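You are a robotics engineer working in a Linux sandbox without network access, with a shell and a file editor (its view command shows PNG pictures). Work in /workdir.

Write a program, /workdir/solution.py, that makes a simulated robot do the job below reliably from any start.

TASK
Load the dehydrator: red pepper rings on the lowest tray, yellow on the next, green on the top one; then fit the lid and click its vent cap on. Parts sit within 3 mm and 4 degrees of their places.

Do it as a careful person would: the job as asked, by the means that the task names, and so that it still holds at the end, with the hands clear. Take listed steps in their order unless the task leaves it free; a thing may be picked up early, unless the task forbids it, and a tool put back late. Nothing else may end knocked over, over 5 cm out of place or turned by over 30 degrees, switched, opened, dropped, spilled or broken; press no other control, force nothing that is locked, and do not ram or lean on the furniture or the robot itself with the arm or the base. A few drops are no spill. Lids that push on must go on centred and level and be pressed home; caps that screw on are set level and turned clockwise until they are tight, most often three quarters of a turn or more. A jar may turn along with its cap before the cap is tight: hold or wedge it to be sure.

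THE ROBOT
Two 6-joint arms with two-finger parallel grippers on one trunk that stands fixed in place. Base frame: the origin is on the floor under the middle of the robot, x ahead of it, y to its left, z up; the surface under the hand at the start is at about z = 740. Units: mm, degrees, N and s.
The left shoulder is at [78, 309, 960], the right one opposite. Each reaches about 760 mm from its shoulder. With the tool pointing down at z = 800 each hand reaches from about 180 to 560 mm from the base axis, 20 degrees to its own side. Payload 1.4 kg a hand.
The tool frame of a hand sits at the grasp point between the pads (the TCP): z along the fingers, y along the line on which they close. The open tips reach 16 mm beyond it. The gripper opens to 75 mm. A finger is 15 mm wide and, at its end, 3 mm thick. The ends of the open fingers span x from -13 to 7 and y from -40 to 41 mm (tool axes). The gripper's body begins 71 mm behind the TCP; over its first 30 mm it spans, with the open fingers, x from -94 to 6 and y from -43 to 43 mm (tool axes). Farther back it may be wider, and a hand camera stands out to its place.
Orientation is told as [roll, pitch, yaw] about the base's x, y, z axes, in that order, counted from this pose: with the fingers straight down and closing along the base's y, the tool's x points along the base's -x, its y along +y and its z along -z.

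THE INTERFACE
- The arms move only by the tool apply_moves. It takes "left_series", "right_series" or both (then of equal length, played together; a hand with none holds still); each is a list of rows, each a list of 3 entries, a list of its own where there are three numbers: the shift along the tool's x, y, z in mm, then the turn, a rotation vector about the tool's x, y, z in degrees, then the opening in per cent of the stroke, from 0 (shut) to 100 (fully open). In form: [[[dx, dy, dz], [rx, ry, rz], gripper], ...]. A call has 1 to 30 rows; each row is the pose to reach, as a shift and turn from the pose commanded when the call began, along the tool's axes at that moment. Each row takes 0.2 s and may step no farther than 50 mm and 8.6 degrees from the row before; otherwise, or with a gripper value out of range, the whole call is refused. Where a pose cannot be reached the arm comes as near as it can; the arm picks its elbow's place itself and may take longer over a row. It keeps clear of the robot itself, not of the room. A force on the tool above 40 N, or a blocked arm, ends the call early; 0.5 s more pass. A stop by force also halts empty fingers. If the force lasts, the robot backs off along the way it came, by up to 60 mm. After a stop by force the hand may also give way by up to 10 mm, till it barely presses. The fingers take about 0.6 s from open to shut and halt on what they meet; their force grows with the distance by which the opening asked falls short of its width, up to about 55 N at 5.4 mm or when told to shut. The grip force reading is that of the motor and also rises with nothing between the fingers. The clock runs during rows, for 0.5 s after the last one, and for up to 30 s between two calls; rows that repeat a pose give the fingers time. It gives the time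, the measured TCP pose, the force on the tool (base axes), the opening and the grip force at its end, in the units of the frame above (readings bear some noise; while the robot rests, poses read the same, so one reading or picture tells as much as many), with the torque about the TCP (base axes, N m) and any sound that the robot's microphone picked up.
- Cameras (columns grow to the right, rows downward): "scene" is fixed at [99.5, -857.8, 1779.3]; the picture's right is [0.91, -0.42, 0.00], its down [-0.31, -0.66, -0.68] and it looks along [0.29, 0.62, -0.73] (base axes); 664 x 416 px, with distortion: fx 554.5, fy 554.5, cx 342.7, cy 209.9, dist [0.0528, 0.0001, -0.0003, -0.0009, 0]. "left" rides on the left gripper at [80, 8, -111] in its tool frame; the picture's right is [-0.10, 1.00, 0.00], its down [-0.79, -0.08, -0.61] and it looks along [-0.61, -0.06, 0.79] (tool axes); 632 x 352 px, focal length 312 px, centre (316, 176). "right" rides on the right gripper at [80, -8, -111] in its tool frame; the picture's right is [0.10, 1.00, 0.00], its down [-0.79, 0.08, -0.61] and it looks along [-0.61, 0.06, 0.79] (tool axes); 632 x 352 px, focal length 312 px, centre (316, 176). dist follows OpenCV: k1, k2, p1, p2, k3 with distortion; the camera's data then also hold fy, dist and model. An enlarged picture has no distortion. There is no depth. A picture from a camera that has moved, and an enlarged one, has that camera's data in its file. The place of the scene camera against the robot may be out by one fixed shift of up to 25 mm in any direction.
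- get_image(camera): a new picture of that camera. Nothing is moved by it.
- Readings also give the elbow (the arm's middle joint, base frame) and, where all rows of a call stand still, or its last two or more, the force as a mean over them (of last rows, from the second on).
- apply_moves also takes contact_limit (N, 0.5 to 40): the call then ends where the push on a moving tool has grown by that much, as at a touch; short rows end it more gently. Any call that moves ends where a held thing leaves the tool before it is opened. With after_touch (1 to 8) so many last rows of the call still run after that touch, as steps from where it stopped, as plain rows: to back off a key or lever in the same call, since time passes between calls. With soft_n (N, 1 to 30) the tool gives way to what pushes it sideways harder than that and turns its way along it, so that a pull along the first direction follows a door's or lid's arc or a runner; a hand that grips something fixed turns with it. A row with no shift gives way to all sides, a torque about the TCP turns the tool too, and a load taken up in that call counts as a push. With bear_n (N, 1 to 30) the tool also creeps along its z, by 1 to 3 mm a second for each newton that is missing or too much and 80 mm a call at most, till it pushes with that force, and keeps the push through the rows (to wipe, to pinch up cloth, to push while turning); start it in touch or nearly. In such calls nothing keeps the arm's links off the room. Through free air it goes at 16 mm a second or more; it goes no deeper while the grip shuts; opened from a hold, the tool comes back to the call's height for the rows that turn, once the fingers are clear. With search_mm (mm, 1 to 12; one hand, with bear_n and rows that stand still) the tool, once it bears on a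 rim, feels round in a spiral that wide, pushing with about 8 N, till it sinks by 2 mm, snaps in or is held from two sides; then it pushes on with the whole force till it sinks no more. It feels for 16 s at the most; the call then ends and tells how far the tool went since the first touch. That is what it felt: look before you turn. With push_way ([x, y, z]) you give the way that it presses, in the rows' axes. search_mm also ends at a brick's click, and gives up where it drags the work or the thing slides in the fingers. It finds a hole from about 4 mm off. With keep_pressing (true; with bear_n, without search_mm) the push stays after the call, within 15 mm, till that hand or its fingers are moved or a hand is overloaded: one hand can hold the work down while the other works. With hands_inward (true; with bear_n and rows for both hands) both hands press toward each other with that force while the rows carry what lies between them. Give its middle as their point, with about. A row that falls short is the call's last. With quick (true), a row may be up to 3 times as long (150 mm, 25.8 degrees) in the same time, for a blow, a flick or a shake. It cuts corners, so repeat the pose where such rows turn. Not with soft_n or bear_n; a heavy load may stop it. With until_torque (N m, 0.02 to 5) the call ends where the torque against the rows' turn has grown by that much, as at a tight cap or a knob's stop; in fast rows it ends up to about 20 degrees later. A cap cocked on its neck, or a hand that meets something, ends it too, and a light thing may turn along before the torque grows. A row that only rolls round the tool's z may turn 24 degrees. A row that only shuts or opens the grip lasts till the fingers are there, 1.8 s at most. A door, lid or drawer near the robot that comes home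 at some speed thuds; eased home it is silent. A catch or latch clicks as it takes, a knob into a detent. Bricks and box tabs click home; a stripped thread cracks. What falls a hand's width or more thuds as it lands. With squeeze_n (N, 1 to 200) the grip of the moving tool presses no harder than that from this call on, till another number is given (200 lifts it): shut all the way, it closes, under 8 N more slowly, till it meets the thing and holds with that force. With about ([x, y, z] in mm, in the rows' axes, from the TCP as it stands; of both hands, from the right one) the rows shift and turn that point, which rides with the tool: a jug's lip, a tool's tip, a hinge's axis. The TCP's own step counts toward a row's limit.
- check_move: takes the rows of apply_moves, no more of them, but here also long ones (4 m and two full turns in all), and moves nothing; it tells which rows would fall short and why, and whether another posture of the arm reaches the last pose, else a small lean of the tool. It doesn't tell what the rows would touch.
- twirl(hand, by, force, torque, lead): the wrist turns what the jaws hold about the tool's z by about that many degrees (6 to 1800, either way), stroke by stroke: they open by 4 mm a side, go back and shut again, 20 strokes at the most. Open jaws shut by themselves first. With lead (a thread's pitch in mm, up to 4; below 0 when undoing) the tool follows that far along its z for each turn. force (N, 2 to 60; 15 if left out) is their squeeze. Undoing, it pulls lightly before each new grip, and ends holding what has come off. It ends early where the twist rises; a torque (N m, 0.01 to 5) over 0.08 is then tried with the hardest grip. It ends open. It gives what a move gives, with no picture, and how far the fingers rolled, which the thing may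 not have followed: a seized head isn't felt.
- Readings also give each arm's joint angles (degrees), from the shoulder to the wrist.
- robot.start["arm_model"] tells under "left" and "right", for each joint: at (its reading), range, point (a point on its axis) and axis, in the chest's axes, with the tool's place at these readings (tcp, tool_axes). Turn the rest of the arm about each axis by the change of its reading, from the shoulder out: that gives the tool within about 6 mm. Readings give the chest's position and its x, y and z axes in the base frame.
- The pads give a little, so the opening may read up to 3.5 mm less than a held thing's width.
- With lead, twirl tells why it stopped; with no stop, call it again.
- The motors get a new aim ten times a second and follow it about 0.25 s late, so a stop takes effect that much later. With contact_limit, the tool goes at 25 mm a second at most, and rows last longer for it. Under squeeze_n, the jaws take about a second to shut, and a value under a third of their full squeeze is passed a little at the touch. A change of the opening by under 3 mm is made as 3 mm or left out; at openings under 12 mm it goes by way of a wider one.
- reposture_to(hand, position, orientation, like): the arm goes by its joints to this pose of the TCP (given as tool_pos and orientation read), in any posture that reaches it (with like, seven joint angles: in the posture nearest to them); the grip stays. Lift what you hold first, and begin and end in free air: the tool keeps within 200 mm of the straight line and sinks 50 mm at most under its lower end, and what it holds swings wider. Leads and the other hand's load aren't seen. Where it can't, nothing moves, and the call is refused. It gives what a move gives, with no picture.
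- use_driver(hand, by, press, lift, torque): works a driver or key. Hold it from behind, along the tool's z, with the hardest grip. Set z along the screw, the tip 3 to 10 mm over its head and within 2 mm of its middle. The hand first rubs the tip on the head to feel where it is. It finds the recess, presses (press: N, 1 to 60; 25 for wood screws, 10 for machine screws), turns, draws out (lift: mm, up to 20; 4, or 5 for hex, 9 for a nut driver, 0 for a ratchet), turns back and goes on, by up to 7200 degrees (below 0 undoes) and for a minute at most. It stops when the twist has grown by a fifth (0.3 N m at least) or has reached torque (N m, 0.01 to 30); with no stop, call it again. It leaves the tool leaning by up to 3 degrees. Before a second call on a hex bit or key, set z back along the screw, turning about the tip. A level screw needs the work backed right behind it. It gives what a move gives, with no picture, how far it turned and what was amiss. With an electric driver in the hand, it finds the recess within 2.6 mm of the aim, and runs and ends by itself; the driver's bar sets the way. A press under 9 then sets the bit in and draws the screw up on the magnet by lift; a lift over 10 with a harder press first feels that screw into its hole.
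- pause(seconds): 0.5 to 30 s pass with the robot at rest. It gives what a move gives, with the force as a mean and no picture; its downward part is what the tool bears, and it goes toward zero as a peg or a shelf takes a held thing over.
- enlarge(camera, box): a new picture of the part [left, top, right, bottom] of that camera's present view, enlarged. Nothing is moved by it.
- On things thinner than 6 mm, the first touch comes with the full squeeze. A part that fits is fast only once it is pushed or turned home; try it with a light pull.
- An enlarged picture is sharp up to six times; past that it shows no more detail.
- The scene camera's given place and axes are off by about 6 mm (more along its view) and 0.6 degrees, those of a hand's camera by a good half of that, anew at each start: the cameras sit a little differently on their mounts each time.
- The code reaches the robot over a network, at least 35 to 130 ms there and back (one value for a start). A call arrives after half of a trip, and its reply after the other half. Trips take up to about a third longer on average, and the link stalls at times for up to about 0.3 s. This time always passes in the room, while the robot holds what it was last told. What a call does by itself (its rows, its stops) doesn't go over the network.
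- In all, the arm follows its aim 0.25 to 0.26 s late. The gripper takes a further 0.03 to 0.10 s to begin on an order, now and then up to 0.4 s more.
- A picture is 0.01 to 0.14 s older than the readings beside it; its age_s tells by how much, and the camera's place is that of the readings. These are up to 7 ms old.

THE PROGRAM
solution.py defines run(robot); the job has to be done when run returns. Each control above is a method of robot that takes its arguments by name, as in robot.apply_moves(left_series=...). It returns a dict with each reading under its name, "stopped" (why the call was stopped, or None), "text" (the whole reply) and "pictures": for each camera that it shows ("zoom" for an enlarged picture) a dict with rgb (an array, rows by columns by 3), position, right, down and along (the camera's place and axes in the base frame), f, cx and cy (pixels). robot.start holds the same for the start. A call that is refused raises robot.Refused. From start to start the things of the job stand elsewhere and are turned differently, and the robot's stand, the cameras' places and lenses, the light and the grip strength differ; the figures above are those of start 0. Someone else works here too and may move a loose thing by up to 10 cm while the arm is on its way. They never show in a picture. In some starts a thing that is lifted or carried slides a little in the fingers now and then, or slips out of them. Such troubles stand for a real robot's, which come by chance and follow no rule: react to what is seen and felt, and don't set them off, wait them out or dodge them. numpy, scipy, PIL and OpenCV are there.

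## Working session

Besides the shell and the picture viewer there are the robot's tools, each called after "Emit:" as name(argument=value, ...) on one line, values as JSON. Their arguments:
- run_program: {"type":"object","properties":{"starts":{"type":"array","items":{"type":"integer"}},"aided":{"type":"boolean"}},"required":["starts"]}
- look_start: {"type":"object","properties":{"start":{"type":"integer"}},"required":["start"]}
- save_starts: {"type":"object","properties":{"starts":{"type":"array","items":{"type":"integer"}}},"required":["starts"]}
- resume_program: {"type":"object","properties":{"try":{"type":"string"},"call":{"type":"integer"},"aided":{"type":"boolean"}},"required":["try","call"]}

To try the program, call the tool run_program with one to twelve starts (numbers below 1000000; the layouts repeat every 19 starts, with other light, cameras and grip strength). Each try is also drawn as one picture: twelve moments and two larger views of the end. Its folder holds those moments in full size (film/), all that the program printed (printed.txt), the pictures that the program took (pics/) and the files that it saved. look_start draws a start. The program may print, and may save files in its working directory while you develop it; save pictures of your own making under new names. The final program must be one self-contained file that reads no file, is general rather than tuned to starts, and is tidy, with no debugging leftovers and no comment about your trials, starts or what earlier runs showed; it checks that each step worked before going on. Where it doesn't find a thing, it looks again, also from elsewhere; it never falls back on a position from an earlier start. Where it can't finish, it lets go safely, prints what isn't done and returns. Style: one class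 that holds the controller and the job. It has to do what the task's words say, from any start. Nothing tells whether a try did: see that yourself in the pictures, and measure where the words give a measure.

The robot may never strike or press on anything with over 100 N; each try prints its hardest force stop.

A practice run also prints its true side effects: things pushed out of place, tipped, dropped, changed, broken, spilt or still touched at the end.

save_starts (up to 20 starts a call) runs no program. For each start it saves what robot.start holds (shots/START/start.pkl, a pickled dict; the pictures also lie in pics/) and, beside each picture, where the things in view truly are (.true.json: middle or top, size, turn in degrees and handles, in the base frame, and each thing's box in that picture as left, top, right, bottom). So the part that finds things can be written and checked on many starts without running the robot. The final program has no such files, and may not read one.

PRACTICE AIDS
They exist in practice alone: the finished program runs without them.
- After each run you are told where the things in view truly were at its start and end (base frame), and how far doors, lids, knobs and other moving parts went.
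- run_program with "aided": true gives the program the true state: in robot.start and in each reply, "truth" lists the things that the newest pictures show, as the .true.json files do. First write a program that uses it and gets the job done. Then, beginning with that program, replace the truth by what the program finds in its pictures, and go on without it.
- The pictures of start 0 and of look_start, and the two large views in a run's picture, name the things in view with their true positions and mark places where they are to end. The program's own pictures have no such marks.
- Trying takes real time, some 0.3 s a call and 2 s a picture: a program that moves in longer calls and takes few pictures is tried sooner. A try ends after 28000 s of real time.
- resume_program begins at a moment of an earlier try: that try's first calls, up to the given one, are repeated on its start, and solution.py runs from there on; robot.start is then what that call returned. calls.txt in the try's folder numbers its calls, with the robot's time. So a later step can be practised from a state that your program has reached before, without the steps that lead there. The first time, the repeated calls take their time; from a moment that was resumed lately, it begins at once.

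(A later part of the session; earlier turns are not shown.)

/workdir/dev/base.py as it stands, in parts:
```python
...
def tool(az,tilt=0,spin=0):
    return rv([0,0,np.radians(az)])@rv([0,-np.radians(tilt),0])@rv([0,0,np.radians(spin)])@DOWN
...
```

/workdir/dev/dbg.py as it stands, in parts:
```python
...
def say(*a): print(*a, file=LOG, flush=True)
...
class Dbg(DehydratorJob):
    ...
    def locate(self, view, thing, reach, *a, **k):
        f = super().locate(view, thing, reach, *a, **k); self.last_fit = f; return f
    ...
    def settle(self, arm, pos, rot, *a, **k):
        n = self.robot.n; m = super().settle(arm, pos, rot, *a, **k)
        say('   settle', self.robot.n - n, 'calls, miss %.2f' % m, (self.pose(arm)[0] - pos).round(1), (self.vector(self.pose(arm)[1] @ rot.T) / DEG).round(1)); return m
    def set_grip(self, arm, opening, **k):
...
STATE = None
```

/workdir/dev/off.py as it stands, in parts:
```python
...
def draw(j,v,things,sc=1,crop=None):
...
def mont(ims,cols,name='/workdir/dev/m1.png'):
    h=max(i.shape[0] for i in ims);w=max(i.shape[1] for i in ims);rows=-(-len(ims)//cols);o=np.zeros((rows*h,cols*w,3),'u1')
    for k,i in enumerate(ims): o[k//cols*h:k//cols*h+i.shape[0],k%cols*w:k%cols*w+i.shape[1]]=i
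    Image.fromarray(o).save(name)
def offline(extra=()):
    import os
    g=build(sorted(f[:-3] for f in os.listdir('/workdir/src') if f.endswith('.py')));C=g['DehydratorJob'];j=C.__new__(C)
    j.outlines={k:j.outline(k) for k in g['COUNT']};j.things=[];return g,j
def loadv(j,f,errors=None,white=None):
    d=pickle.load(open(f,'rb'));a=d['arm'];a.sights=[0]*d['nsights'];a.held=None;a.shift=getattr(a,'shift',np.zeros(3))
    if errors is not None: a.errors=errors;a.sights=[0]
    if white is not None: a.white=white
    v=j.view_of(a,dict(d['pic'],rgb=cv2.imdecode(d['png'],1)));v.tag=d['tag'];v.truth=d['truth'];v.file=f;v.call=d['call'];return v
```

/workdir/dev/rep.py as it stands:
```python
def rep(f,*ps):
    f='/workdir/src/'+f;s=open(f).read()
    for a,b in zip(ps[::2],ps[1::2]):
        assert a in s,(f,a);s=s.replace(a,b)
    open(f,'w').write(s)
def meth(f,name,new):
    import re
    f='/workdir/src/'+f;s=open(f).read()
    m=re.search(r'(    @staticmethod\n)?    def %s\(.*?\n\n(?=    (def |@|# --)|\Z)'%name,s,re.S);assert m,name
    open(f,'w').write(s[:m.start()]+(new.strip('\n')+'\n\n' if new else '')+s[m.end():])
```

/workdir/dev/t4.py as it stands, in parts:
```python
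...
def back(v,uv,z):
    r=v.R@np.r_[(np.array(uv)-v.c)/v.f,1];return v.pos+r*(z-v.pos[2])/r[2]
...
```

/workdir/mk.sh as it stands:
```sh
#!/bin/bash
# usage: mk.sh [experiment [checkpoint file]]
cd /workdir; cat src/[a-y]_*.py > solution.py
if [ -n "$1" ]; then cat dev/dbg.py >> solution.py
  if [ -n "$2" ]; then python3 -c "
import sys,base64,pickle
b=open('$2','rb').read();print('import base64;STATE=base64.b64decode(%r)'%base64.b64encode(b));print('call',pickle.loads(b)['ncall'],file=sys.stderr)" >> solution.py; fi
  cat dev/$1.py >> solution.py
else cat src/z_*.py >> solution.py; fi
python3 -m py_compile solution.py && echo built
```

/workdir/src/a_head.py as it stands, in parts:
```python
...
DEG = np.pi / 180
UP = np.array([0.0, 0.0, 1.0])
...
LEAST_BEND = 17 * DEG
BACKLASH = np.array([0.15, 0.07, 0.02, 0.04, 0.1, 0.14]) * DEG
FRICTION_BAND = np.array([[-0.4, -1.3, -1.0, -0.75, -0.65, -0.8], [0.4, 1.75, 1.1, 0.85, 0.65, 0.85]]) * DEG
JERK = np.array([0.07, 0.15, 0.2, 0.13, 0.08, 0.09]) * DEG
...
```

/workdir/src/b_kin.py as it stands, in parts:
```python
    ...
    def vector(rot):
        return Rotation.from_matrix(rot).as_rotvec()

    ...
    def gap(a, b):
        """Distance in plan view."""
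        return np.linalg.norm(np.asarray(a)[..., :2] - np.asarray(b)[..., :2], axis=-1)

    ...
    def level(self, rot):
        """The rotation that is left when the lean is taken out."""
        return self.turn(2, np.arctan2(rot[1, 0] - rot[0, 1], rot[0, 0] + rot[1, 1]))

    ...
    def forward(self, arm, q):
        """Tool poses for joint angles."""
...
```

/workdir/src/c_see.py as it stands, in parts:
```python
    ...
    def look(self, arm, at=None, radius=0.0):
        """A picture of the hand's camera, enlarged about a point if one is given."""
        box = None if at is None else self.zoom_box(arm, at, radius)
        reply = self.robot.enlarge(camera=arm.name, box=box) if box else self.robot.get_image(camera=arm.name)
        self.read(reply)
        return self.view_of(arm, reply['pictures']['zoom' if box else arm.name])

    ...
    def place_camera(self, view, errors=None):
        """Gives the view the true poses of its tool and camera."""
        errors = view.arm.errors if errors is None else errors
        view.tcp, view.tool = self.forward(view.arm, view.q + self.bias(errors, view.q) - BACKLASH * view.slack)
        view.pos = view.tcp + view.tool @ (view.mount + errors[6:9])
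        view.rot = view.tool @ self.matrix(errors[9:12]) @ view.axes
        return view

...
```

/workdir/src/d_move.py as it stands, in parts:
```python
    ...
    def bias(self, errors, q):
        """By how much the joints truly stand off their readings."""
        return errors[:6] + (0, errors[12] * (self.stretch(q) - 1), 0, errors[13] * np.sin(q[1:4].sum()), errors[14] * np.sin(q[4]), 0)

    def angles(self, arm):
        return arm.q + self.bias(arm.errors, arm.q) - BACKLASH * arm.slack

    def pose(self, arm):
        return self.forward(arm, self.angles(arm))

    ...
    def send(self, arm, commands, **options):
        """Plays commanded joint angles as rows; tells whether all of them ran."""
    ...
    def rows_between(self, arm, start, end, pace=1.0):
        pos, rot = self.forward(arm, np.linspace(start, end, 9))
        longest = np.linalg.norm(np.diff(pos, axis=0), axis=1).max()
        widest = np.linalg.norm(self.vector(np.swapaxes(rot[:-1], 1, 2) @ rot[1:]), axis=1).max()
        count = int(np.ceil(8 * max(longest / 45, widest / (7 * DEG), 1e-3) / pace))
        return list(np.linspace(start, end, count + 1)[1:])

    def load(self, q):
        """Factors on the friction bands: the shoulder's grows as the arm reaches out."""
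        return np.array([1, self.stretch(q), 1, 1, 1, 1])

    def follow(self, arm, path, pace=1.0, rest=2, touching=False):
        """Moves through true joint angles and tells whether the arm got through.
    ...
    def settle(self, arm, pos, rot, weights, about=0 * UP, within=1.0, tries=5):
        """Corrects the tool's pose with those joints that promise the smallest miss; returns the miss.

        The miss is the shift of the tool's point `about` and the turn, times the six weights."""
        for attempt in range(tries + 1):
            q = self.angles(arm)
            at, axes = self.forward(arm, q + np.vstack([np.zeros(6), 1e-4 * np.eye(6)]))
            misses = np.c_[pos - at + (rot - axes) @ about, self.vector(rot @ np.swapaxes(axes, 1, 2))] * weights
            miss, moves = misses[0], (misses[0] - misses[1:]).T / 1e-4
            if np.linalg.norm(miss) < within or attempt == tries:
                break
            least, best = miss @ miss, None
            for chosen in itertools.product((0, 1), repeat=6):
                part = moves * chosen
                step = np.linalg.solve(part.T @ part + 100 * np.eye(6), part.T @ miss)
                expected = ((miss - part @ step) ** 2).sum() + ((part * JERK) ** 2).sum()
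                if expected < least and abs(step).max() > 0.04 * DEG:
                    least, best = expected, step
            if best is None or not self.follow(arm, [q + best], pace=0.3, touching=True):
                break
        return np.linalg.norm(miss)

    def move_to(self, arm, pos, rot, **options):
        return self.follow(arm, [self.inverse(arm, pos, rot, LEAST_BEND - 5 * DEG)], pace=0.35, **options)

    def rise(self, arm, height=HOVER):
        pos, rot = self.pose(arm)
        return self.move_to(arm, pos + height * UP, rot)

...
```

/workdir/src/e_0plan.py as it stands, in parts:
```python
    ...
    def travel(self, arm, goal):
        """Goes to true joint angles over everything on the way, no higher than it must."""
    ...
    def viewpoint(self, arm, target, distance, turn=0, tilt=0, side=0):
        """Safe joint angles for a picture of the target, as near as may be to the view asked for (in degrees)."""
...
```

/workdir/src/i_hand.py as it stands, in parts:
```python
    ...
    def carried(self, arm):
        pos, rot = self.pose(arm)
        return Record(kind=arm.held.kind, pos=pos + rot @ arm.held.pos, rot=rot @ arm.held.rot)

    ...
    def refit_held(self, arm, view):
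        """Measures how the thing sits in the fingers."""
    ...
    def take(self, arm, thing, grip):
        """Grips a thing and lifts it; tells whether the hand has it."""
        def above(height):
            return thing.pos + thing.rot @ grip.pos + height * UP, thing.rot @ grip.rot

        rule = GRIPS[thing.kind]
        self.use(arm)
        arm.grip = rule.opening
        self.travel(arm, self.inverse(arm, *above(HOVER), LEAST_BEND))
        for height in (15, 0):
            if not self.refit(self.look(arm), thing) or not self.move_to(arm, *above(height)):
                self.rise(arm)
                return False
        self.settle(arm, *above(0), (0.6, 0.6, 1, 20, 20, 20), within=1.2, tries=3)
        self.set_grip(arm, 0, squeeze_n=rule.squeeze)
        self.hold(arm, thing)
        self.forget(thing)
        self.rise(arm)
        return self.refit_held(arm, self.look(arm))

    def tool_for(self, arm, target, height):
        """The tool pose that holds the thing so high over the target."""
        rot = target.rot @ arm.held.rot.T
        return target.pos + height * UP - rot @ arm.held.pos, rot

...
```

```bash
cd /workdir; cut -c1-200 runs/014_start4/log.txt; cat runs/014_start4/printed.txt; cat > dev/sv.py <<'EOF'
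# usage: sv.py run ids...   shows views with the program's idea of the things
from off import *
g,j=offline();globals().update(g)
run=glob.glob('/workdir/runs/%s*'%sys.argv[1])[0];ims=[];raw='raw' in sys.argv
for k in [a for a in sys.argv[2:] if a.isdigit()]:
    f='%s/v%03d.pkl'%(run,int(k));d=pickle.load(open(f,'rb'));held=getattr(d['arm'],'held',None);v=loadv(j,f)
    th=[] if raw else [t for t in d.get('things',[]) if t.pos is not None and j.gap(t.pos,v.tcp)<400]
    if held and not raw: th.append(Record(kind=held.kind,pos=v.tcp+v.tool@held.pos,rot=v.tool@held.rot))
    im=draw(j,v,th);cv2.putText(im,'v%s %s'%(k,d['tag']),(4,14),0,.5,(255,255,0));ims.append(im)
mont(ims,2 if len(ims)<7 else 3);print('ok')
EOF
cd dev; python3 sv.py 014 4 5 6 7 8 9 raw
```

```text
    mv 75 l dq [ 40.4  51.4 -81.7  49.4 -12.5 -23.2] err [ 0.35  0.58 -0.58  0.14  0.09 -0.18] xyz [ 0.3  3.3 -1.4] 
inspect True tray [507.1 502.1 775.3] yaw 0.0 lean 0.6
   refit v2 tray [507.1 502.1 775.3] yaw -0.7 lean 0.7 d [ 0.  0. -0.] m 0.92 s 0.98  | true [499. 500. 774.] -1.0 0
    mv 78 l dq [-30.5   5.3   8.1  -5.6  -0.    0.8] err [-0.13 -0.22  0.93 -0.36 -0.43 -0.07] xyz [-2.8 -1.8 -2.2] 
   refit v3 base [461.3 265.5 801.9] yaw 175.5 lean 0.2 d [ 0.3  2.5 -0.1] m 0.99 s 0.82  | true [454. 262. 802.] -95.0 0
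stack [ 0.34  2.45 -0.09]
grip 2.2141504044146 [-1.47 -0.53 -9.2 ]
    mv 80 l dq [ 29.4  19.9 -14.9 -15.6   0.2  -4.7] err [ 0.37  0.06  0.44 -0.4   0.31 -0.08] xyz [-2.3  3.4 -2.3] 
   refit v4 tray [508.1 500.5 775. ] yaw -0.5 lean 0.4 d [ 1.  -1.6 -0.3] m 0.90 s 0.71  | true [499. 500. 774.] -1.0 0
    mv 82 l dq [-0.5  2.   1.5 -3.5 -0.5  0.4] err [-0.01  0.35 -0.09  0.41  0.14  0.02] xyz [-2.3 -0.7 -2.4] 
   refit v5 tray [506.9 504.4 775.2] yaw -0.3 lean 0.7 d [-1.2  3.9  0.1] m 0.89 s 0.69  | true [499. 500. 774.] -1.0 0
    mv 84 l dq [ 0.4  1.   1.1 -2.8  0.1 -0.2] err [-0.29  0.24 -0.3   0.53 -0.06 -0.12] xyz [-0.2 -2.9 -0.7] 
    mv 85 l dq [ 0.   0.   0.  -0.3  0.9  0.1] err [ 0.   -0.    0.06  0.21 -0.63 -0.04] xyz [-0.4 -2.1 -0.3] 
    mv 86 l dq [ 0.   0.   0.  -0.3  0.6  0. ] err [ 0.    0.    0.    0.28 -0.53  0.01] xyz [-0.5 -1.9 -0. ] 
    mv 87 l dq [ 0.   0.   0.  -0.3  0.5  0. ] err [ 0.   -0.    0.08  0.11 -0.34  0.01] xyz [-0.4 -1.3 -0.4] 
   settle 3 calls, miss 1.52 [-0.4 -1.3 -1.2] [ 0.3  0.5 -0.2]
   grip 88 0 -> 33.1 25.8
    mv 89 l dq [ 0.  -3.1 -3.4  6.5 -0.  -0. ] err [ 0.    0.49 -0.28  0.02  0.    0.  ] xyz [ 0.   0.  -2.8] 
   refit v6 tray [507.4 503.4 811.7] yaw -0.1 lean 0.6 d [ 0.5 -1.  -0.6] m 0.82 s 0.65  | true [500. 500. 811.] -1.0 0
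take True [-3.8  -0.45 -8.91]
160.0 2.2210869164234572
    mv 91 l dq [-29.1 -23.5  38.5 -15.    0.3   4.7] err [-0.06  0.39  0.2  -0.   -0.22  0.13] xyz [-1.9 -1.  -3.4] 
   refit v7 tray [458.9 265.4 864.6] yaw -25.1 lean 0.5 d [-0.6  0.9  0.1] m 0.77 s 0.65  | true [451. 263. 865.] -25.0 1
[-3.15  0.35 -9.11]
   refit v7 base [461.3 265.5 801.9] yaw 175.5 lean 0.0 d [ 0.8 -1.4 -0.4] m 0.36 s 0.70 FAIL | true [454. 262. 802.] -95.0 0
    mv 93 l dq [-0.   2.1  2.6 -5.1  0.4  0.6] err [ 0.03  0.41  0.22 -0.21 -0.09 -0.08] xyz [-1.4  0.1 -3.6] 
    mv 94 l dq [ 0.  -0.6  0.   0.   0.   0. ] err [-0.07  0.56 -0.05  0.    0.    0.  ] xyz [-1.  -0.4 -3.5] 
    mv 95 l dq [ 0.  -0.5  0.   0.   0.  -0.5] err [-0.07  0.48 -0.04  0.    0.01  0.1 ] xyz [-0.9 -0.5 -3. ] 
    mv 96 l dq [ 0.  -0.4  0.   0.   0.3  0.2] err [-0.02  0.36  0.06 -0.05  0.13  0.12] xyz [-0.9  0.2 -2.6] 
    mv 97 l dq [ 0.  -0.4  0.   0.   0.   0.1] err [ 0.    0.31 -0.09  0.04  0.    0.19] xyz [-0.4 -0.1 -1.7] 
   settle 4 calls, miss 0.85 [-0.3 -0.2 -2.2] [0.3 0.1 0.1]
   refit v8 tray [460.6 265.2 837.5] yaw -24.3 lean 0.4 d [-0.3 -0.1 -0.2] m 0.85 s 0.65  | true [452. 265. 838.] -24.0 0
[-2.79  0.21 -9.01]
   refit v8 base [461.3 265.5 801.9] yaw 175.5 lean 0.0 d [ 1.  -2.8 -0.4] m 0.35 s 0.68 FAIL | true [454. 262. 802.] -95.0 0
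CHECKPOINT above call 98 time 149.1
    mv 99 l dq [ 0.2  1.   1.3 -2.5 -0.4 -0.3] err [-0.17 -0.47  0.07  0.16 -0.1   0.23] xyz [-0.1 -1.7  2.8] 
   refit v9 tray [461.7 263.6 828.8] yaw -24.2 lean 0.1 d [ 0.6 -0.3  0.1] m 0.85 s 0.65  | true [453. 263. 829.] -24.0 0
[-3.37 -0.01 -9.04] [461.27 265.5  827.88]
   grip 101 45.1 -> 45.2 0.0
    mv 102 l dq [-0.  -3.3 -4.4  7.7  0.   0. ] err [ 0.   -0.15 -0.48  0.23 -0.09 -0.05] xyz [ 1.9 -0.4  3. ] 
   refit v10 tray [461.  262.9 828.2] yaw -24.2 lean 0.1 d [-0.7 -0.7 -0.7] m 0.86 s 0.69  | true [453. 263. 829.] -24.0 0
    mv 104 l dq [  0.4   5.2 -16.5  21.8  -0.4  -0.8] err [-0.19 -0.47  0.15 -0.25 -0.1  -0.08] xyz [ 0.7 -1.6  2.3] 
   refit v11 tray [459.9 263.5 828.8] yaw -24.2 lean 0.3 d [-1.1  0.6  0.6] m 0.90 s 0.76  | true [453. 263. 829.] -24.0 0
CHECKPOINT end call 105 time 156.0
ok
```

View /workdir/dev/m1.png

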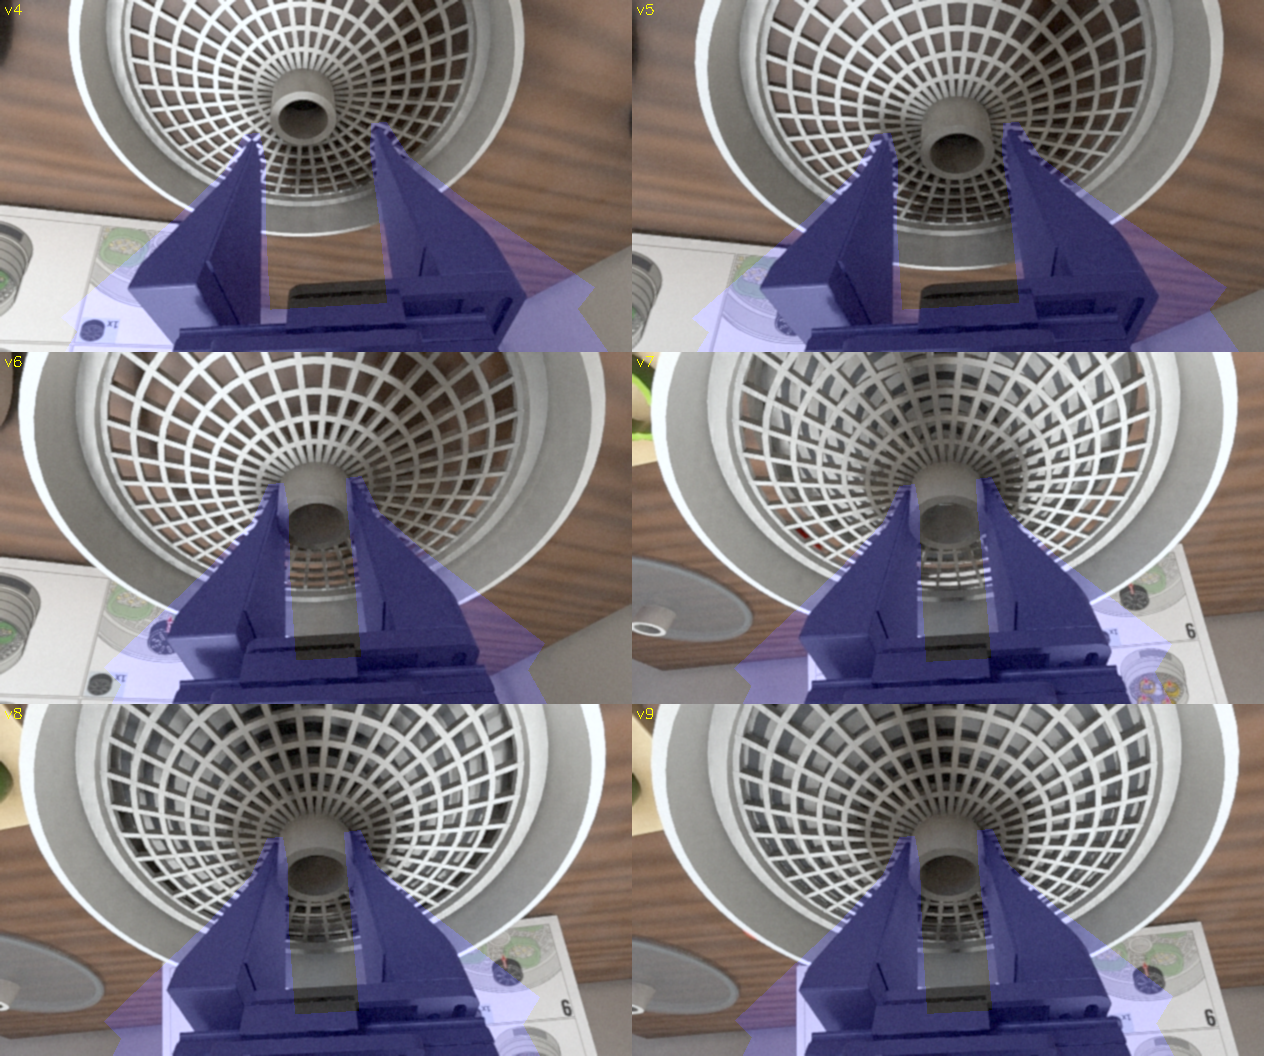

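```bash
cd /workdir; cat > dev/x6.py <<'EOF'
VERBOSE=False
class X(Dbg):
    def main(s):
        a=s.left
        q0=s.viewpoint(a,s.base.pos,230);s.travel(a,q0)
        def see():
            v=s.look(a);b=s.locate(v,s.base,6);v.slack=0*v.slack;t,n=(b.pos-v.pos)@v.rot,b.rot[:,2]@v.rot
            def place(dq):
                w=Record(**vars(v));w.q=v.q+dq;s.place_camera(w);return np.r_[w.pos+w.rot@t,150*(w.rot@n)[:2]]
            return place(0),np.array([(place(1e-3*e)-place(0))/1e-3 for e in np.eye(6)]),v.q
        for k in range(6):
            e=np.eye(6)[k];s.follow(a,[q0-3*DEG*e]);prev=None;out=[]
            for off in(1,0,1,.6,.2,.6):
                s.follow(a,[s.angles(a)*(1-e)+e*(q0+off*DEG)],.3);p,J,q=see()
                if prev is not None:
                    d=p-prev[0];out.append('dq %.2f lost %.2f (res %.1f oth %.2f)'%((q-prev[1])[k]/DEG,J[k]@d/(J[k]@J[k])/DEG,np.linalg.norm(d-J[k]*(J[k]@d)/(J[k]@J[k])),abs((q-prev[1])*(1-e)).max()/DEG))
                prev=p,q
            say(k,' | '.join(out))
def run(robot): X(robot,STATE).main()
EOF
./mk.sh x6 runs/013_start4/ck_prep.pkl
```

```text
builtcall 74
```

Emit:
resume_program(try="013_start4", call=74)

```text
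start 4: the program ran to its end; ended at 189 s after 79 calls; force stops 0; side effects: none; picture: runs/015_start4/film.png
truly, at the start (base frame, mm): dehydrator base middle [454.0, 262.0, 771.0], turned -95.0 degrees; drying tray middle [275.0, 519.0, 757.0], turned 5.0 degrees; red pepper ring middle [355.0, -89.0, 758.0], turned -171.0 degrees; red pepper ring middle [230.0, -15.0, 758.0], turned 24.0 degrees; red pepper ring middle [561.0, 88.0, 748.0], turned -54.0 degrees; red pepper ring middle [228.0, 71.0, 758.0], turned 54.0 degrees; drying tray middle [396.0, 772.0, 757.0], turned 94.0 degrees; yellow pepper ring middle [316.0, 71.0, 758.0], turned 83.0 degrees; yellow pepper ring middle [272.0, -189.0, 758.0], turned -46.0 degrees; yellow pepper ring middle [273.0, -94.0, 758.0], turned 81.0 degrees; yellow pepper ring middle [428.0, -129.0, 758.0], turned -77.0 degrees; drying tray middle [499.0, 500.0, 757.0], turned -1.0 degrees; green pepper ring middle [442.0, -19.0, 758.0], turned -151.0 degrees; green pepper ring middle [322.0, -290.0, 748.0], turned -13.0 degrees; green pepper ring middle [402.0, 73.0, 758.0], turned 79.0 degrees; green pepper ring middle [318.0, -12.0, 758.0], turned 66.0 degrees
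truly, at the end (base frame, mm): dehydrator base middle [454.0, 262.0, 771.0], turned -95.0 degrees; drying tray middle [275.0, 519.0, 757.0], turned 5.0 degrees; red pepper ring middle [355.0, -89.0, 758.0], turned -171.0 degrees; red pepper ring middle [230.0, -15.0, 758.0], turned 24.0 degrees; red pepper ring middle [561.0, 88.0, 748.0], turned -54.0 degrees; red pepper ring middle [228.0, 71.0, 758.0], turned 54.0 degrees; drying tray middle [396.0, 772.0, 757.0], turned 94.0 degrees; yellow pepper ring middle [316.0, 71.0, 758.0], turned 83.0 degrees; yellow pepper ring middle [272.0, -189.0, 758.0], turned -46.0 degrees; yellow pepper ring middle [273.0, -94.0, 758.0], turned 81.0 degrees; yellow pepper ring middle [428.0, -129.0, 758.0], turned -77.0 degrees; drying tray middle [499.0, 500.0, 757.0], turned -1.0 degrees; green pepper ring middle [442.0, -19.0, 758.0], turned -151.0 degrees; green pepper ring middle [322.0, -290.0, 748.0], turned -13.0 degrees; green pepper ring middle [402.0, 73.0, 758.0], turned 79.0 degrees; green pepper ring middle [318.0, -12.0, 758.0], turned 66.0 degrees
```

```bash
cd /workdir; cat runs/015_start4/log.txt runs/015_start4/printed.txt; ./mk.sh x6 runs/013_start8/ck_prep.pkl
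```

```text
0 dq -1.25 lost -0.21 (res 0.1 oth 0.15) | dq 1.19 lost 0.20 (res 0.2 oth 0.11) | dq -0.42 lost -0.25 (res 0.4 oth 0.11) | dq -0.35 lost 0.02 (res 0.2 oth 0.05) | dq 0.42 lost 0.17 (res 0.2 oth 0.12)
1 dq -1.08 lost -0.02 (res 0.2 oth 0.06) | dq 1.10 lost 0.06 (res 0.4 oth 0.11) | dq -0.40 lost -0.07 (res 0.6 oth 0.09) | dq -0.36 lost 0.01 (res 0.4 oth 0.08) | dq 0.28 lost 0.04 (res 0.2 oth 0.10)
2 dq -1.48 lost 0.05 (res 0.2 oth 0.08) | dq 1.14 lost 0.01 (res 0.4 oth 0.13) | dq -0.88 lost -0.05 (res 0.8 oth 0.18) | dq -0.09 lost 0.05 (res 0.4 oth 0.14) | dq 0.33 lost -0.03 (res 0.3 oth 0.03)
3 dq -1.08 lost 0.05 (res 0.4 oth 0.17) | dq 1.34 lost 0.05 (res 0.1 oth 0.13) | dq -0.67 lost -0.08 (res 0.3 oth 0.08) | dq -0.23 lost -0.04 (res 0.4 oth 0.09) | dq 0.46 lost 0.00 (res 0.2 oth 0.10)
4 dq -1.10 lost -0.06 (res 0.4 oth 0.14) | dq 1.20 lost 0.04 (res 0.3 oth 0.13) | dq -0.60 lost -0.04 (res 0.4 oth 0.04) | dq -0.30 lost -0.02 (res 0.2 oth 0.06) | dq 0.60 lost 0.03 (res 0.3 oth 0.13)
5 dq -1.33 lost -0.55 (res 0.2 oth 0.04) | dq 1.23 lost -0.82 (res 0.1 oth 0.07) | dq -0.71 lost 0.04 (res 0.3 oth 0.15) | dq -0.31 lost -0.16 (res 0.4 oth 0.01) | dq 0.78 lost 1.21 (res 0.4 oth 0.08)
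builtcall 74
```

Emit:
resume_program(try="013_start8", call=74)

```text
start 8: the program ran to its end; ended at 203 s after 79 calls; force stops 0; side effects: none; picture: runs/016_start8/film.png
truly, at the start (base frame, mm): dehydrator base middle [511.0, 286.0, 771.0], turned -91.0 degrees; drying tray middle [393.0, 513.0, 757.0], turned 0.0 degrees; red pepper ring middle [407.0, -89.0, 758.0], turned 11.0 degrees; red pepper ring middle [517.0, -164.0, 758.0], turned -5.0 degrees; red pepper ring middle [531.0, -85.0, 758.0], turned 165.0 degrees; red pepper ring middle [315.0, 80.0, 758.0], turned 55.0 degrees; drying tray middle [419.0, 739.0, 757.0], turned 7.0 degrees; yellow pepper ring middle [419.0, 83.0, 758.0], turned 129.0 degrees; yellow pepper ring middle [451.0, -288.0, 748.0], turned 27.0 degrees; yellow pepper ring middle [320.0, -90.0, 758.0], turned 37.0 degrees; yellow pepper ring middle [422.0, -170.0, 758.0], turned 148.0 degrees; drying tray middle [666.0, 665.0, 757.0], turned -171.0 degrees; green pepper ring middle [516.0, 77.0, 758.0], turned -62.0 degrees; green pepper ring middle [323.0, -177.0, 758.0], turned 35.0 degrees; green pepper ring middle [696.0, 152.0, 748.0], turned 85.0 degrees; green pepper ring middle [435.0, -8.0, 758.0], turned -100.0 degrees
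truly, at the end (base frame, mm): dehydrator base middle [511.0, 286.0, 771.0], turned -91.0 degrees; drying tray middle [393.0, 513.0, 757.0], turned 0.0 degrees; red pepper ring middle [407.0, -89.0, 758.0], turned 11.0 degrees; red pepper ring middle [517.0, -164.0, 758.0], turned -5.0 degrees; red pepper ring middle [315.0, 80.0, 758.0], turned 55.0 degrees; drying tray middle [419.0, 739.0, 757.0], turned 7.0 degrees; yellow pepper ring middle [419.0, 83.0, 758.0], turned 129.0 degrees; yellow pepper ring middle [451.0, -288.0, 748.0], turned 27.0 degrees; yellow pepper ring middle [320.0, -90.0, 758.0], turned 37.0 degrees; yellow pepper ring middle [422.0, -170.0, 758.0], turned 148.0 degrees; drying tray middle [666.0, 665.0, 757.0], turned -171.0 degrees; green pepper ring middle [516.0, 77.0, 758.0], turned -62.0 degrees; green pepper ring middle [323.0, -177.0, 758.0], turned 35.0 degrees; green pepper ring middle [696.0, 152.0, 748.0], turned 85.0 degrees; green pepper ring middle [435.0, -8.0, 758.0], turned -100.0 degrees; dehydrator lid middle [707.0, -87.0, 759.0], turned -12.0 degrees
```

```bash
cd /workdir; cat runs/016_start8/log.txt runs/016_start8/printed.txt
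```

```text
0 dq -1.22 lost -0.13 (res 0.8 oth 0.07) | dq 1.16 lost 0.20 (res 0.4 oth 0.28) | dq -0.30 lost -0.29 (res 0.6 oth 0.16) | dq -0.51 lost 0.09 (res 0.2 oth 0.19) | dq 0.47 lost 0.15 (res 0.4 oth 0.16)
1 dq -0.12 lost -0.08 (res 0.6 oth 0.19) | dq 0.68 lost 0.00 (res 0.3 oth 0.09) | dq -0.87 lost 0.03 (res 1.1 oth 0.26) | dq -0.03 lost 0.04 (res 0.8 oth 0.08) | dq 0.35 lost -0.02 (res 0.2 oth 0.11)
2 dq -2.56 lost 0.00 (res 0.3 oth 0.16) | dq 1.15 lost 0.22 (res 0.5 oth 0.11) | dq -0.15 lost -0.14 (res 0.3 oth 0.06) | dq 1.20 lost -0.06 (res 0.8 oth 0.13) | dq -0.91 lost 0.04 (res 0.1 oth 0.08)
3 dq -1.13 lost -0.21 (res 1.0 oth 0.11) | dq 1.35 lost 0.06 (res 0.2 oth 0.34) | dq -0.35 lost -0.03 (res 0.2 oth 0.25) | dq -0.79 lost -0.05 (res 0.2 oth 0.27) | dq 0.81 lost 0.03 (res 0.7 oth 0.07)
4 dq -1.10 lost -0.03 (res 0.7 oth 0.16) | dq 1.00 lost 0.05 (res 0.3 oth 0.20) | dq -0.50 lost -0.04 (res 0.3 oth 0.07) | dq -0.49 lost -0.02 (res 0.2 oth 0.17) | dq 0.90 lost 0.02 (res 0.3 oth 0.11)
5 dq -1.20 lost 0.61 (res 0.5 oth 0.28) | dq 1.35 lost 0.69 (res 0.4 oth 0.19) | dq -0.63 lost 0.96 (res 0.9 oth 0.10) | dq -0.67 lost -0.14 (res 0.2 oth 0.09) | dq 0.82 lost 1.15 (res 0.2 oth 0.08)
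```

```bash
cd /workdir/dev; cat > p1.py <<'EOF'
from rep import *
rep('a_head.py',"BACKLASH = np.array([0.15, 0.07, 0.02, 0.04, 0.1, 0.14]) * DEG","BACKLASH, CREEP = np.array([0.11, 0.04, 0.02, 0.03, 0.04, 0.1]) * DEG, 0.9 * DEG")
meth('d_move.py','follow','''
    def follow(self, arm, path, pace=1.0, learning=0.4):
        """Moves through true joint angles and tells whether the arm got through.

        Each command leads its joint by what friction holds it back. The last bit is crept, so that the
        joints' play ends on a known side, and then the commands return to the middle of the friction band."""
        reading, command, slack, commands = arm.q, arm.command, arm.slack, []
        for goal in path:
            goal = goal - self.bias(arm.errors, goal - arm.errors[:6])
            change = goal - (reading - BACKLASH * slack)
            way = np.sign(change) * (abs(change) > 0.04 * DEG)
            trail = np.select([way > 0, way < 0], arm.band, arm.band.mean(0))
            start, start_slack, slack = reading, slack, np.where(way != 0, way, slack)
            reading = np.where(way != 0, goal + BACKLASH * way, reading)
            taut, end = start - 0.8 * trail * self.load(start), reading - trail * self.load(reading)
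            short = end - np.clip(end - taut, -CREEP, CREEP)
            commands += self.rows_between(arm, command, taut) + self.rows_between(arm, taut, short, pace)
            command = short
        parked = reading - arm.band.mean(0) * self.load(reading)
        done = self.send(arm, commands + [*np.linspace(short, end, 4), end, end] + self.rows_between(arm, end, parked))
        arm.slack = np.clip(start_slack + (arm.q - start) / BACKLASH, -1, 1)
        if done and reading[2] > 22 * DEG:
            change = learning * np.clip(arm.q - reading, -0.7 * DEG, 0.7 * DEG) / self.load(reading) * [way > 0, way < 0]
            arm.band = np.clip(arm.band + change, FRICTION_BAND - 0.8 * DEG, FRICTION_BAND + 0.8 * DEG)
        return done
''')
meth('d_move.py','settle','''
    def misses(self, q, pos, rot, about):
        """The shift of the tool's point `about` and the turn that joint angles lack to a pose."""
        at, axes = self.forward(*q)
        return np.c_[pos - at + (rot - axes) @ about, self.vector(rot @ np.swapaxes(axes, 1, 2))]

    def settle(self, arm, pos, rot, weights, about=0 * UP, tries=5):
        """Corrects the tool's pose, by those joints that promise most, till the weighted miss is under 1.

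        Returns the number of moves that this took."""
        for moves_made in range(tries):
            q = self.angles(arm)
            misses = self.misses((arm, q + np.vstack([np.zeros(6), 1e-4 * np.eye(6)])), pos, rot, about) * weights
            miss, moves = misses[0], (misses[0] - misses[1:]).T / 1e-4
            least, best = miss @ miss, None
            if least < 1:
                return moves_made
            for chosen in itertools.product((0, 1), repeat=6):
                part = moves * chosen
                step = np.linalg.solve(part.T @ part + 100 * np.eye(6), part.T @ miss)
                expected = ((miss - part @ step) ** 2).sum() + ((part * JERK) ** 2).sum()
                if expected < least and abs(step).max() > 0.04 * DEG:
                    least, best = expected, step
            if best is None or not self.follow(arm, [q + best], pace=0.3, learning=0.7):
                return moves_made
        return tries
''')
rep('d_move.py','''    def misses(self, q, pos, rot, about):
        """The shift of the tool's point `about` and the turn that joint angles lack to a pose."""
        at, axes = self.forward(*q)
        return np.c_[pos - at + (rot - axes) @ about, self.vector(rot @ np.swapaxes(axes, 1, 2))]

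''','','''            misses = self.misses((arm, q + np.vstack([np.zeros(6), 1e-4 * np.eye(6)])), pos, rot, about) * weights
''','''            at, axes = self.forward(arm, q + np.vstack([np.zeros(6), 1e-4 * np.eye(6)]))
            misses = np.c_[pos - at + (rot - axes) @ about, self.vector(rot @ np.swapaxes(axes, 1, 2))] * weights
''','''till the weighted miss is under 1.

        Returns the number of moves that this took."""''','''till its miss is under 1.

        The miss is the shift of the tool's point `about` and the turn, times the six weights.
        Returns the number of moves that this took."""''')
rep('i_hand.py',"(0.6, 0.6, 1, 20, 20, 20), within=1.2, tries=3)","(0.4, 0.4, 0.7, 15, 15, 15), tries=4)")
EOF
python3 p1.py; sed -i "s/say('   settle', self.robot.n - n, 'calls, miss %.2f' % m,/say('   settle', m, 'moves',/" dbg.py
cat > x7.py <<'EOF'
class X(Dbg):
    def main(s):
        a=s.left;c=s.carried(a)
        for off in((0,0),(2,0),(4,0),(6,0),(-4,0),(0,4),(0,-4),(0,-7)):
            tg=Record(kind='tray',pos=np.array([461.5+off[0],263+off[1],828.5]),rot=s.level(c.rot))
            say('OFF',off)
            s.move_to(a,*s.tool_for(a,tg,13));s.settle(a,*s.tool_for(a,tg,13),(1,1,.3,70,70,20),a.held.pos)
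            s.refit_held(a,s.look(a))
            s.move_to(a,*s.tool_for(a,tg,-3),learning=0)
            s.refit_held(a,s.look(a));say('   held',a.held.pos,s.robot.last.get('left_wrist_force'))
            s.rise(a,14)
def run(robot): X(robot,STATE).main()
EOF
cd ..; ./mk.sh x7 runs/014_start4/ck_above.pkl; head -3 runs/014_start4/calls.txt; tail -1 runs/014_start4/calls.txt
```

```text
built
1 0.8 s reposture_to
2 1.5 s reposture_to
3 5.1 s apply_moves
105 156.1 s get_imagecall 98
```

Emit:
resume_program(try="014_start4", call=98, aided=true)

```text
start 4: the program ran to its end; ended at 225 s after 47 calls; force stops 0; side effects: dh tray is still touched; picture: runs/017_start4/film.png
truly, at the start (base frame, mm): dehydrator base middle [454.0, 262.0, 771.0], turned -95.0 degrees; drying tray middle [275.0, 519.0, 757.0], turned 5.0 degrees; red pepper ring middle [355.0, -89.0, 758.0], turned -171.0 degrees; red pepper ring middle [230.0, -15.0, 758.0], turned 24.0 degrees; red pepper ring middle [561.0, 88.0, 748.0], turned -54.0 degrees; red pepper ring middle [228.0, 71.0, 758.0], turned 54.0 degrees; drying tray middle [396.0, 772.0, 757.0], turned 94.0 degrees; yellow pepper ring middle [316.0, 71.0, 758.0], turned 83.0 degrees; yellow pepper ring middle [272.0, -189.0, 758.0], turned -46.0 degrees; yellow pepper ring middle [273.0, -94.0, 758.0], turned 81.0 degrees; yellow pepper ring middle [428.0, -129.0, 758.0], turned -77.0 degrees; drying tray middle [499.0, 500.0, 757.0], turned -1.0 degrees; green pepper ring middle [442.0, -19.0, 758.0], turned -151.0 degrees; green pepper ring middle [322.0, -290.0, 748.0], turned -13.0 degrees; green pepper ring middle [402.0, 73.0, 758.0], turned 79.0 degrees; green pepper ring middle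 [318.0, -12.0, 758.0], turned 66.0 degrees
truly, at the end (base frame, mm): dehydrator base middle [454.0, 262.0, 771.0], turned -95.0 degrees; drying tray middle [275.0, 519.0, 757.0], turned 5.0 degrees; red pepper ring middle [355.0, -89.0, 758.0], turned -171.0 degrees; red pepper ring middle [230.0, -15.0, 758.0], turned 24.0 degrees; red pepper ring middle [561.0, 88.0, 748.0], turned -54.0 degrees; red pepper ring middle [228.0, 71.0, 758.0], turned 54.0 degrees; drying tray middle [396.0, 772.0, 757.0], turned 94.0 degrees; yellow pepper ring middle [316.0, 71.0, 758.0], turned 83.0 degrees; yellow pepper ring middle [272.0, -189.0, 758.0], turned -46.0 degrees; yellow pepper ring middle [273.0, -94.0, 758.0], turned 81.0 degrees; yellow pepper ring middle [428.0, -129.0, 758.0], turned -77.0 degrees; drying tray middle [457.0, 256.0, 832.0], turned -24.0 degrees; green pepper ring middle [442.0, -19.0, 758.0], turned -151.0 degrees; green pepper ring middle [322.0, -290.0, 748.0], turned -13.0 degrees; green pepper ring middle [402.0, 73.0, 758.0], turned 79.0 degrees; green pepper ring middle [318.0, -12.0, 758.0], turned 66.0 degrees
```

```bash
cd /workdir; cut -c1-170 runs/017_start4/log.txt; cat runs/017_start4/printed.txt
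```

```text
OFF (0, 0)
    mv 99 l dq [-0.1 -0.3 -0.4  0.4 -0.3  0.2] err [ 0.08  0.27  0.21 -0.03  0.23  0.21] xyz [-1.7  1.2 -2.7] 
    mv 100 l dq [ 0.  -0.4  0.  -0.2 -0.3  0. ] err [ 0.    0.38 -0.07  0.11 -0.14  0.  ] xyz [-0.9 -0.3 -2.2] 
    mv 101 l dq [ 0.  -0.4  0.   0.   0.  -0.5] err [ 0.    0.17  0.   -0.01 -0.    0.15] xyz [-0.4 -0.1 -1.1] 
   settle 2 moves [-0.4 -0.1 -1. ] [-0.2  0.1 -0.1]
   refit v1 tray [461.4 262.5 840.7] yaw -24.4 lean 0.3 d [ 0.4 -0.4  0.2] m 0.84 s 0.65  | true [453. 263. 841.] -24.0 0
    mv 103 l dq [-0.   1.3  1.5 -2.9  0.3  0.1] err [ 0.04 -0.38 -0.22  0.39 -0.   -0.07] xyz [0.7 0.3 3.4] 
   refit v2 tray [462.2 263.1 829. ] yaw -24.0 lean 0.1 d [ 0.  -0.1  0.1] m 0.84 s 0.65  | true [454. 263. 829.] -24.0 0
   held [-3.26 -0.29 -9.18] None
    mv 105 l dq [ 0.  -1.3 -1.4  2.6  0.   0. ] err [-0.02 -0.26 -0.31  0.24  0.   -0.  ] xyz [ 1.4 -0.3  3. ] 
OFF (2, 0)
    mv 106 l dq [ 0.   0.7  0.  -0.3 -0.1 -0.3] err [-0.03  0.02 -0.   -0.18  0.03 -0.03] xyz [ 0.7 -0.2 -0.1] 
   settle 0 moves [ 0.7 -0.2 -0.1] [ 0.  -0.2 -0.1]
   refit v3 tray [464.3 263.3 841.4] yaw -24.4 lean 0.2 d [ 0.1  0.5 -0. ] m 0.87 s 0.65  | true [456. 263. 841.] -24.0 0
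    mv 108 l dq [-0.   1.4  1.6 -2.8 -0.1  0.1] err [ 0.01 -0.81 -0.34  0.15 -0.09 -0.09] xyz [ 3.4 -0.4  6.8] 
   refit v4 tray [466.1 262.3 832.3] yaw -23.5 lean 3.4 d [-0.7 -0.3 -0. ] m 0.85 s 0.64  | true [459. 262. 832.] -24.0 3
   held [-2.69 -0.18 -9.28] None
    mv 110 l dq [-0.  -1.2 -1.4  2.6  0.   0. ] err [ 0.    0.14 -0.23  0.15 -0.   -0.02] xyz [ 0.4 -0.  -0. ] 
OFF (4, 0)
    mv 111 l dq [ 0.3  3.  -3.8  4.1 -0.7 -1. ] err [-0.19 -0.11  0.05  0.03  0.03 -0.16] xyz [-0.3 -1.1  0.6] 
    mv 112 l dq [0.2 0.  0.  0.  0.  0.2] err [-0.06  0.    0.01  0.   -0.   -0.09] xyz [-0.1 -0.3 -0. ] 
   settle 1 moves [-0.2 -0.3  0.5] [ 0.  -0.  -0.1]
   refit v5 tray [465.4 262.7 842.1] yaw -24.4 lean 0.1 d [0.1 0.  0.1] m 0.85 s 0.64  | true [457. 263. 842.] -24.0 0
    mv 114 l dq [ 0.1  1.5  1.5 -3.  -0.1  0.1] err [ 0.02 -0.68 -0.78  0.46 -0.07 -0.07] xyz [ 4.4 -0.4  7.7] 
   refit v6 tray [468.3 262.5 833.1] yaw -23.0 lean 4.1 d [-1.4 -0.2 -0.1] m 0.84 s 0.64  | true [461. 262. 833.] -23.0 4
   held [-1.46 -0.47 -9.47] None
    mv 116 l dq [ 0.  -1.2 -1.4  2.6 -0.  -0. ] err [-0.    0.27 -0.66  0.55  0.02  0.  ] xyz [ 0.9 -0.   0.9] 
OFF (6, 0)
    mv 117 l dq [ 0.1  3.7 -4.5  4.7 -0.6 -1.4] err [-0.12 -0.02  0.27 -0.28  0.07 -0.09] xyz [-0.4 -0.6 -1. ] 
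   settle 0 moves [-0.4 -0.6 -1. ] [ 0.1 -0.  -0.2]
   refit v7 tray [467.1 262.5 840.4] yaw -24.5 lean 0.0 d [ 0.   0.1 -0.1] m 0.86 s 0.64  | true [459. 262. 840.] -25.0 0
    mv 119 l dq [ 0.1  1.3  1.3 -2.6  0.   0.1] err [-0.07 -0.62 -0.88  0.71 -0.03 -0.13] xyz [ 3.6 -0.8  7.8] 
   refit v8 tray [469.6 262.1 833.4] yaw -23.1 lean 4.2 d [-1.3 -0.1  0.1] m 0.85 s 0.62  | true [463. 262. 834.] -23.0 4
   held [-0.18 -0.55 -9.63] None
    mv 121 l dq [ 0.  -1.1 -1.5  2.6 -0.  -0. ] err [-0.   -0.09  0.06  0.19  0.    0.  ] xyz [-0.9  0.1  0.4] 
OFF (-4, 0)
    mv 122 l dq [ 0.   1.8 -1.1  3.3 -0.4 -1.2] err [-0.01  0.01  0.15 -0.43 -0.05  0.02] xyz [ 0.9 -0.4 -0.9] 
    mv 123 l dq [ 0.   0.   0.   0.2  0.  -0.3] err [ 0.   -0.03  0.06 -0.1  -0.   -0.09] xyz [ 0.2  0.1 -0. ] 
   settle 1 moves [ 0.2 -0.  -0.8] [-0.1 -0.1 -0.4]
   refit v9 tray [457.8 263.1 840.3] yaw -24.6 lean 0.1 d [ 0.1  0.1 -0.4] m 0.87 s 0.62  | true [450. 263. 841.] -25.0 0
    mv 125 l dq [-0.   1.2  1.4 -2.6  0.1  0.3] err [ 0.01 -0.43 -0.26 -0.12  0.13 -0.1 ] xyz [3.1 0.2 3.7] 
   refit v10 tray [460.3 263.5 829.5] yaw -24.5 lean 0.5 d [-0.2  0.3  0.3] m 0.86 s 0.62  | true [453. 263. 830.] -25.0 0
   held [-0.02 -0.19 -9.58] None
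    mv 127 l dq [ 0.  -1.1 -1.4  2.5  0.  -0. ] err [-0.    0.13 -0.36  0.29 -0.02  0.  ] xyz [ 0.5 -0.1  0.6] 
OFF (0, 4)
    mv 128 l dq [ 0.5  0.7 -0.5  0.2  0.1 -0.3] err [-0.2   0.12  0.2  -0.    0.16  0.19] xyz [-1.5 -1.  -1.5] 
    mv 129 l dq [ 0.  -0.4  0.   0.   0.  -1.2] err [ 0.    0.07  0.04 -0.08  0.    0.  ] xyz [-0.   0.  -0.7] 
   settle 1 moves [-0.4 -0.2  0.5] [ 0.2 -0.1 -1.2]
   refit v11 tray [461.5 266.8 841.8] yaw -25.4 lean 0.2 d [ 0.5 -0.1 -0.2] m 0.86 s 0.62  | true [454. 267. 842.] -26.0 0
    mv 131 l dq [ 0.2  1.3  1.7 -3.  -0.2  0.9] err [-0.07 -0.81 -1.09  0.95  0.32 -0.5 ] xyz [4.3 0.4 9.9] 
   refit v12 tray [465.4 267.1 835.3] yaw -24.8 lean 1.0 d [-0.2 -0.3 -0.1] m 0.85 s 0.63  | true [458. 267. 836.] -25.0 1
   held [-0.28 -0.55 -9.27] None
    mv 133 l dq [ 0.  -1.  -1.5  2.6 -0.  -0. ] err [ 0.01 -0.4   0.14 -0.17  0.08  0.  ] xyz [0.8 0.2 2.1] 
OFF (0, -4)
    mv 134 l dq [-0.9  1.2  0.5 -0.3 -0.4  1.4] err [ 0.13  0.21 -0.16 -0.1   0.06  0.17] xyz [ 0.9  0.9 -0.9] 
    mv 135 l dq [ 0.   0.   0.   0.2 -0.2  0.2] err [ 0.    0.06 -0.09 -0.09 -0.05  0.02] xyz [ 0.7 -0.2 -0.1] 
   settle 1 moves [ 0.8 -0.2 -0.9] [-0.2  0.1  0.5]
   refit v13 tray [462.6 258.9 840.8] yaw -23.8 lean 0.3 d [0.3 0.1 0.2] m 0.87 s 0.62  | true [455. 259. 841.] -24.0 0
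    mv 137 l dq [-0.1  0.9  2.  -3.   0.2 -0.4] err [ 0.14 -0.81 -0.64  0.65 -0.24  0.09] xyz [ 2.9 -0.1  8.1] 
   refit v14 tray [464.3 259.2 833.7] yaw -23.7 lean 1.6 d [0.  0.2 0.1] m 0.86 s 0.62  | true [457. 259. 834.] -24.0 1
   held [-0.59 -0.25 -9.57] None
    mv 139 l dq [-0.  -1.1 -1.5  2.6  0.   0. ] err [ 0.   -0.12 -0.33  0.12  0.   -0.  ] xyz [ 1.6 -0.2  2.1] 
OFF (0, -7)
    mv 140 l dq [-0.8  1.2  0.1  0.3  1.   0.2] err [ 0.24 -0.36  0.29 -0.05 -0.16 -0.21] xyz [-0.4  1.5  1.4] 
    mv 141 l dq [-0.2  0.   0.  -0.1  0.   0. ] err [ 0.04  0.01  0.   -0.17  0.    0.07] xyz [ 0.7  0.1 -0.2] 
   settle 1 moves [0.7 0.1 1.1] [-0.2 -0.4 -0.1]
   refit v15 tray [461.7 256.2 842.6] yaw -24.4 lean 0.4 d [-0.4  0.1  0. ] m 0.85 s 0.62  | true [455. 256. 843.] -24.0 0
    mv 143 l dq [-0.1  1.7  1.2 -2.5  0.2  0.2] err [ 0.1  -0.88 -0.78  0.87 -0.22  0.04] xyz [ 2.9 -0.2  9.2] 
   refit v16 tray [464.5 255.8 835.1] yaw -24.1 lean 0.6 d [0.2 0.  0.4] m 0.86 s 0.62  | true [457. 256. 835.] -24.0 1
   held [ -0.39  -0.17 -10.  ] None
    mv 145 l dq [-0.  -1.  -1.5  2.6  0.   0. ] err [ 0.    0.09 -0.11  0.18 -0.02 -0.  ] xyz [-0.4 -0.  -0.1] 
```

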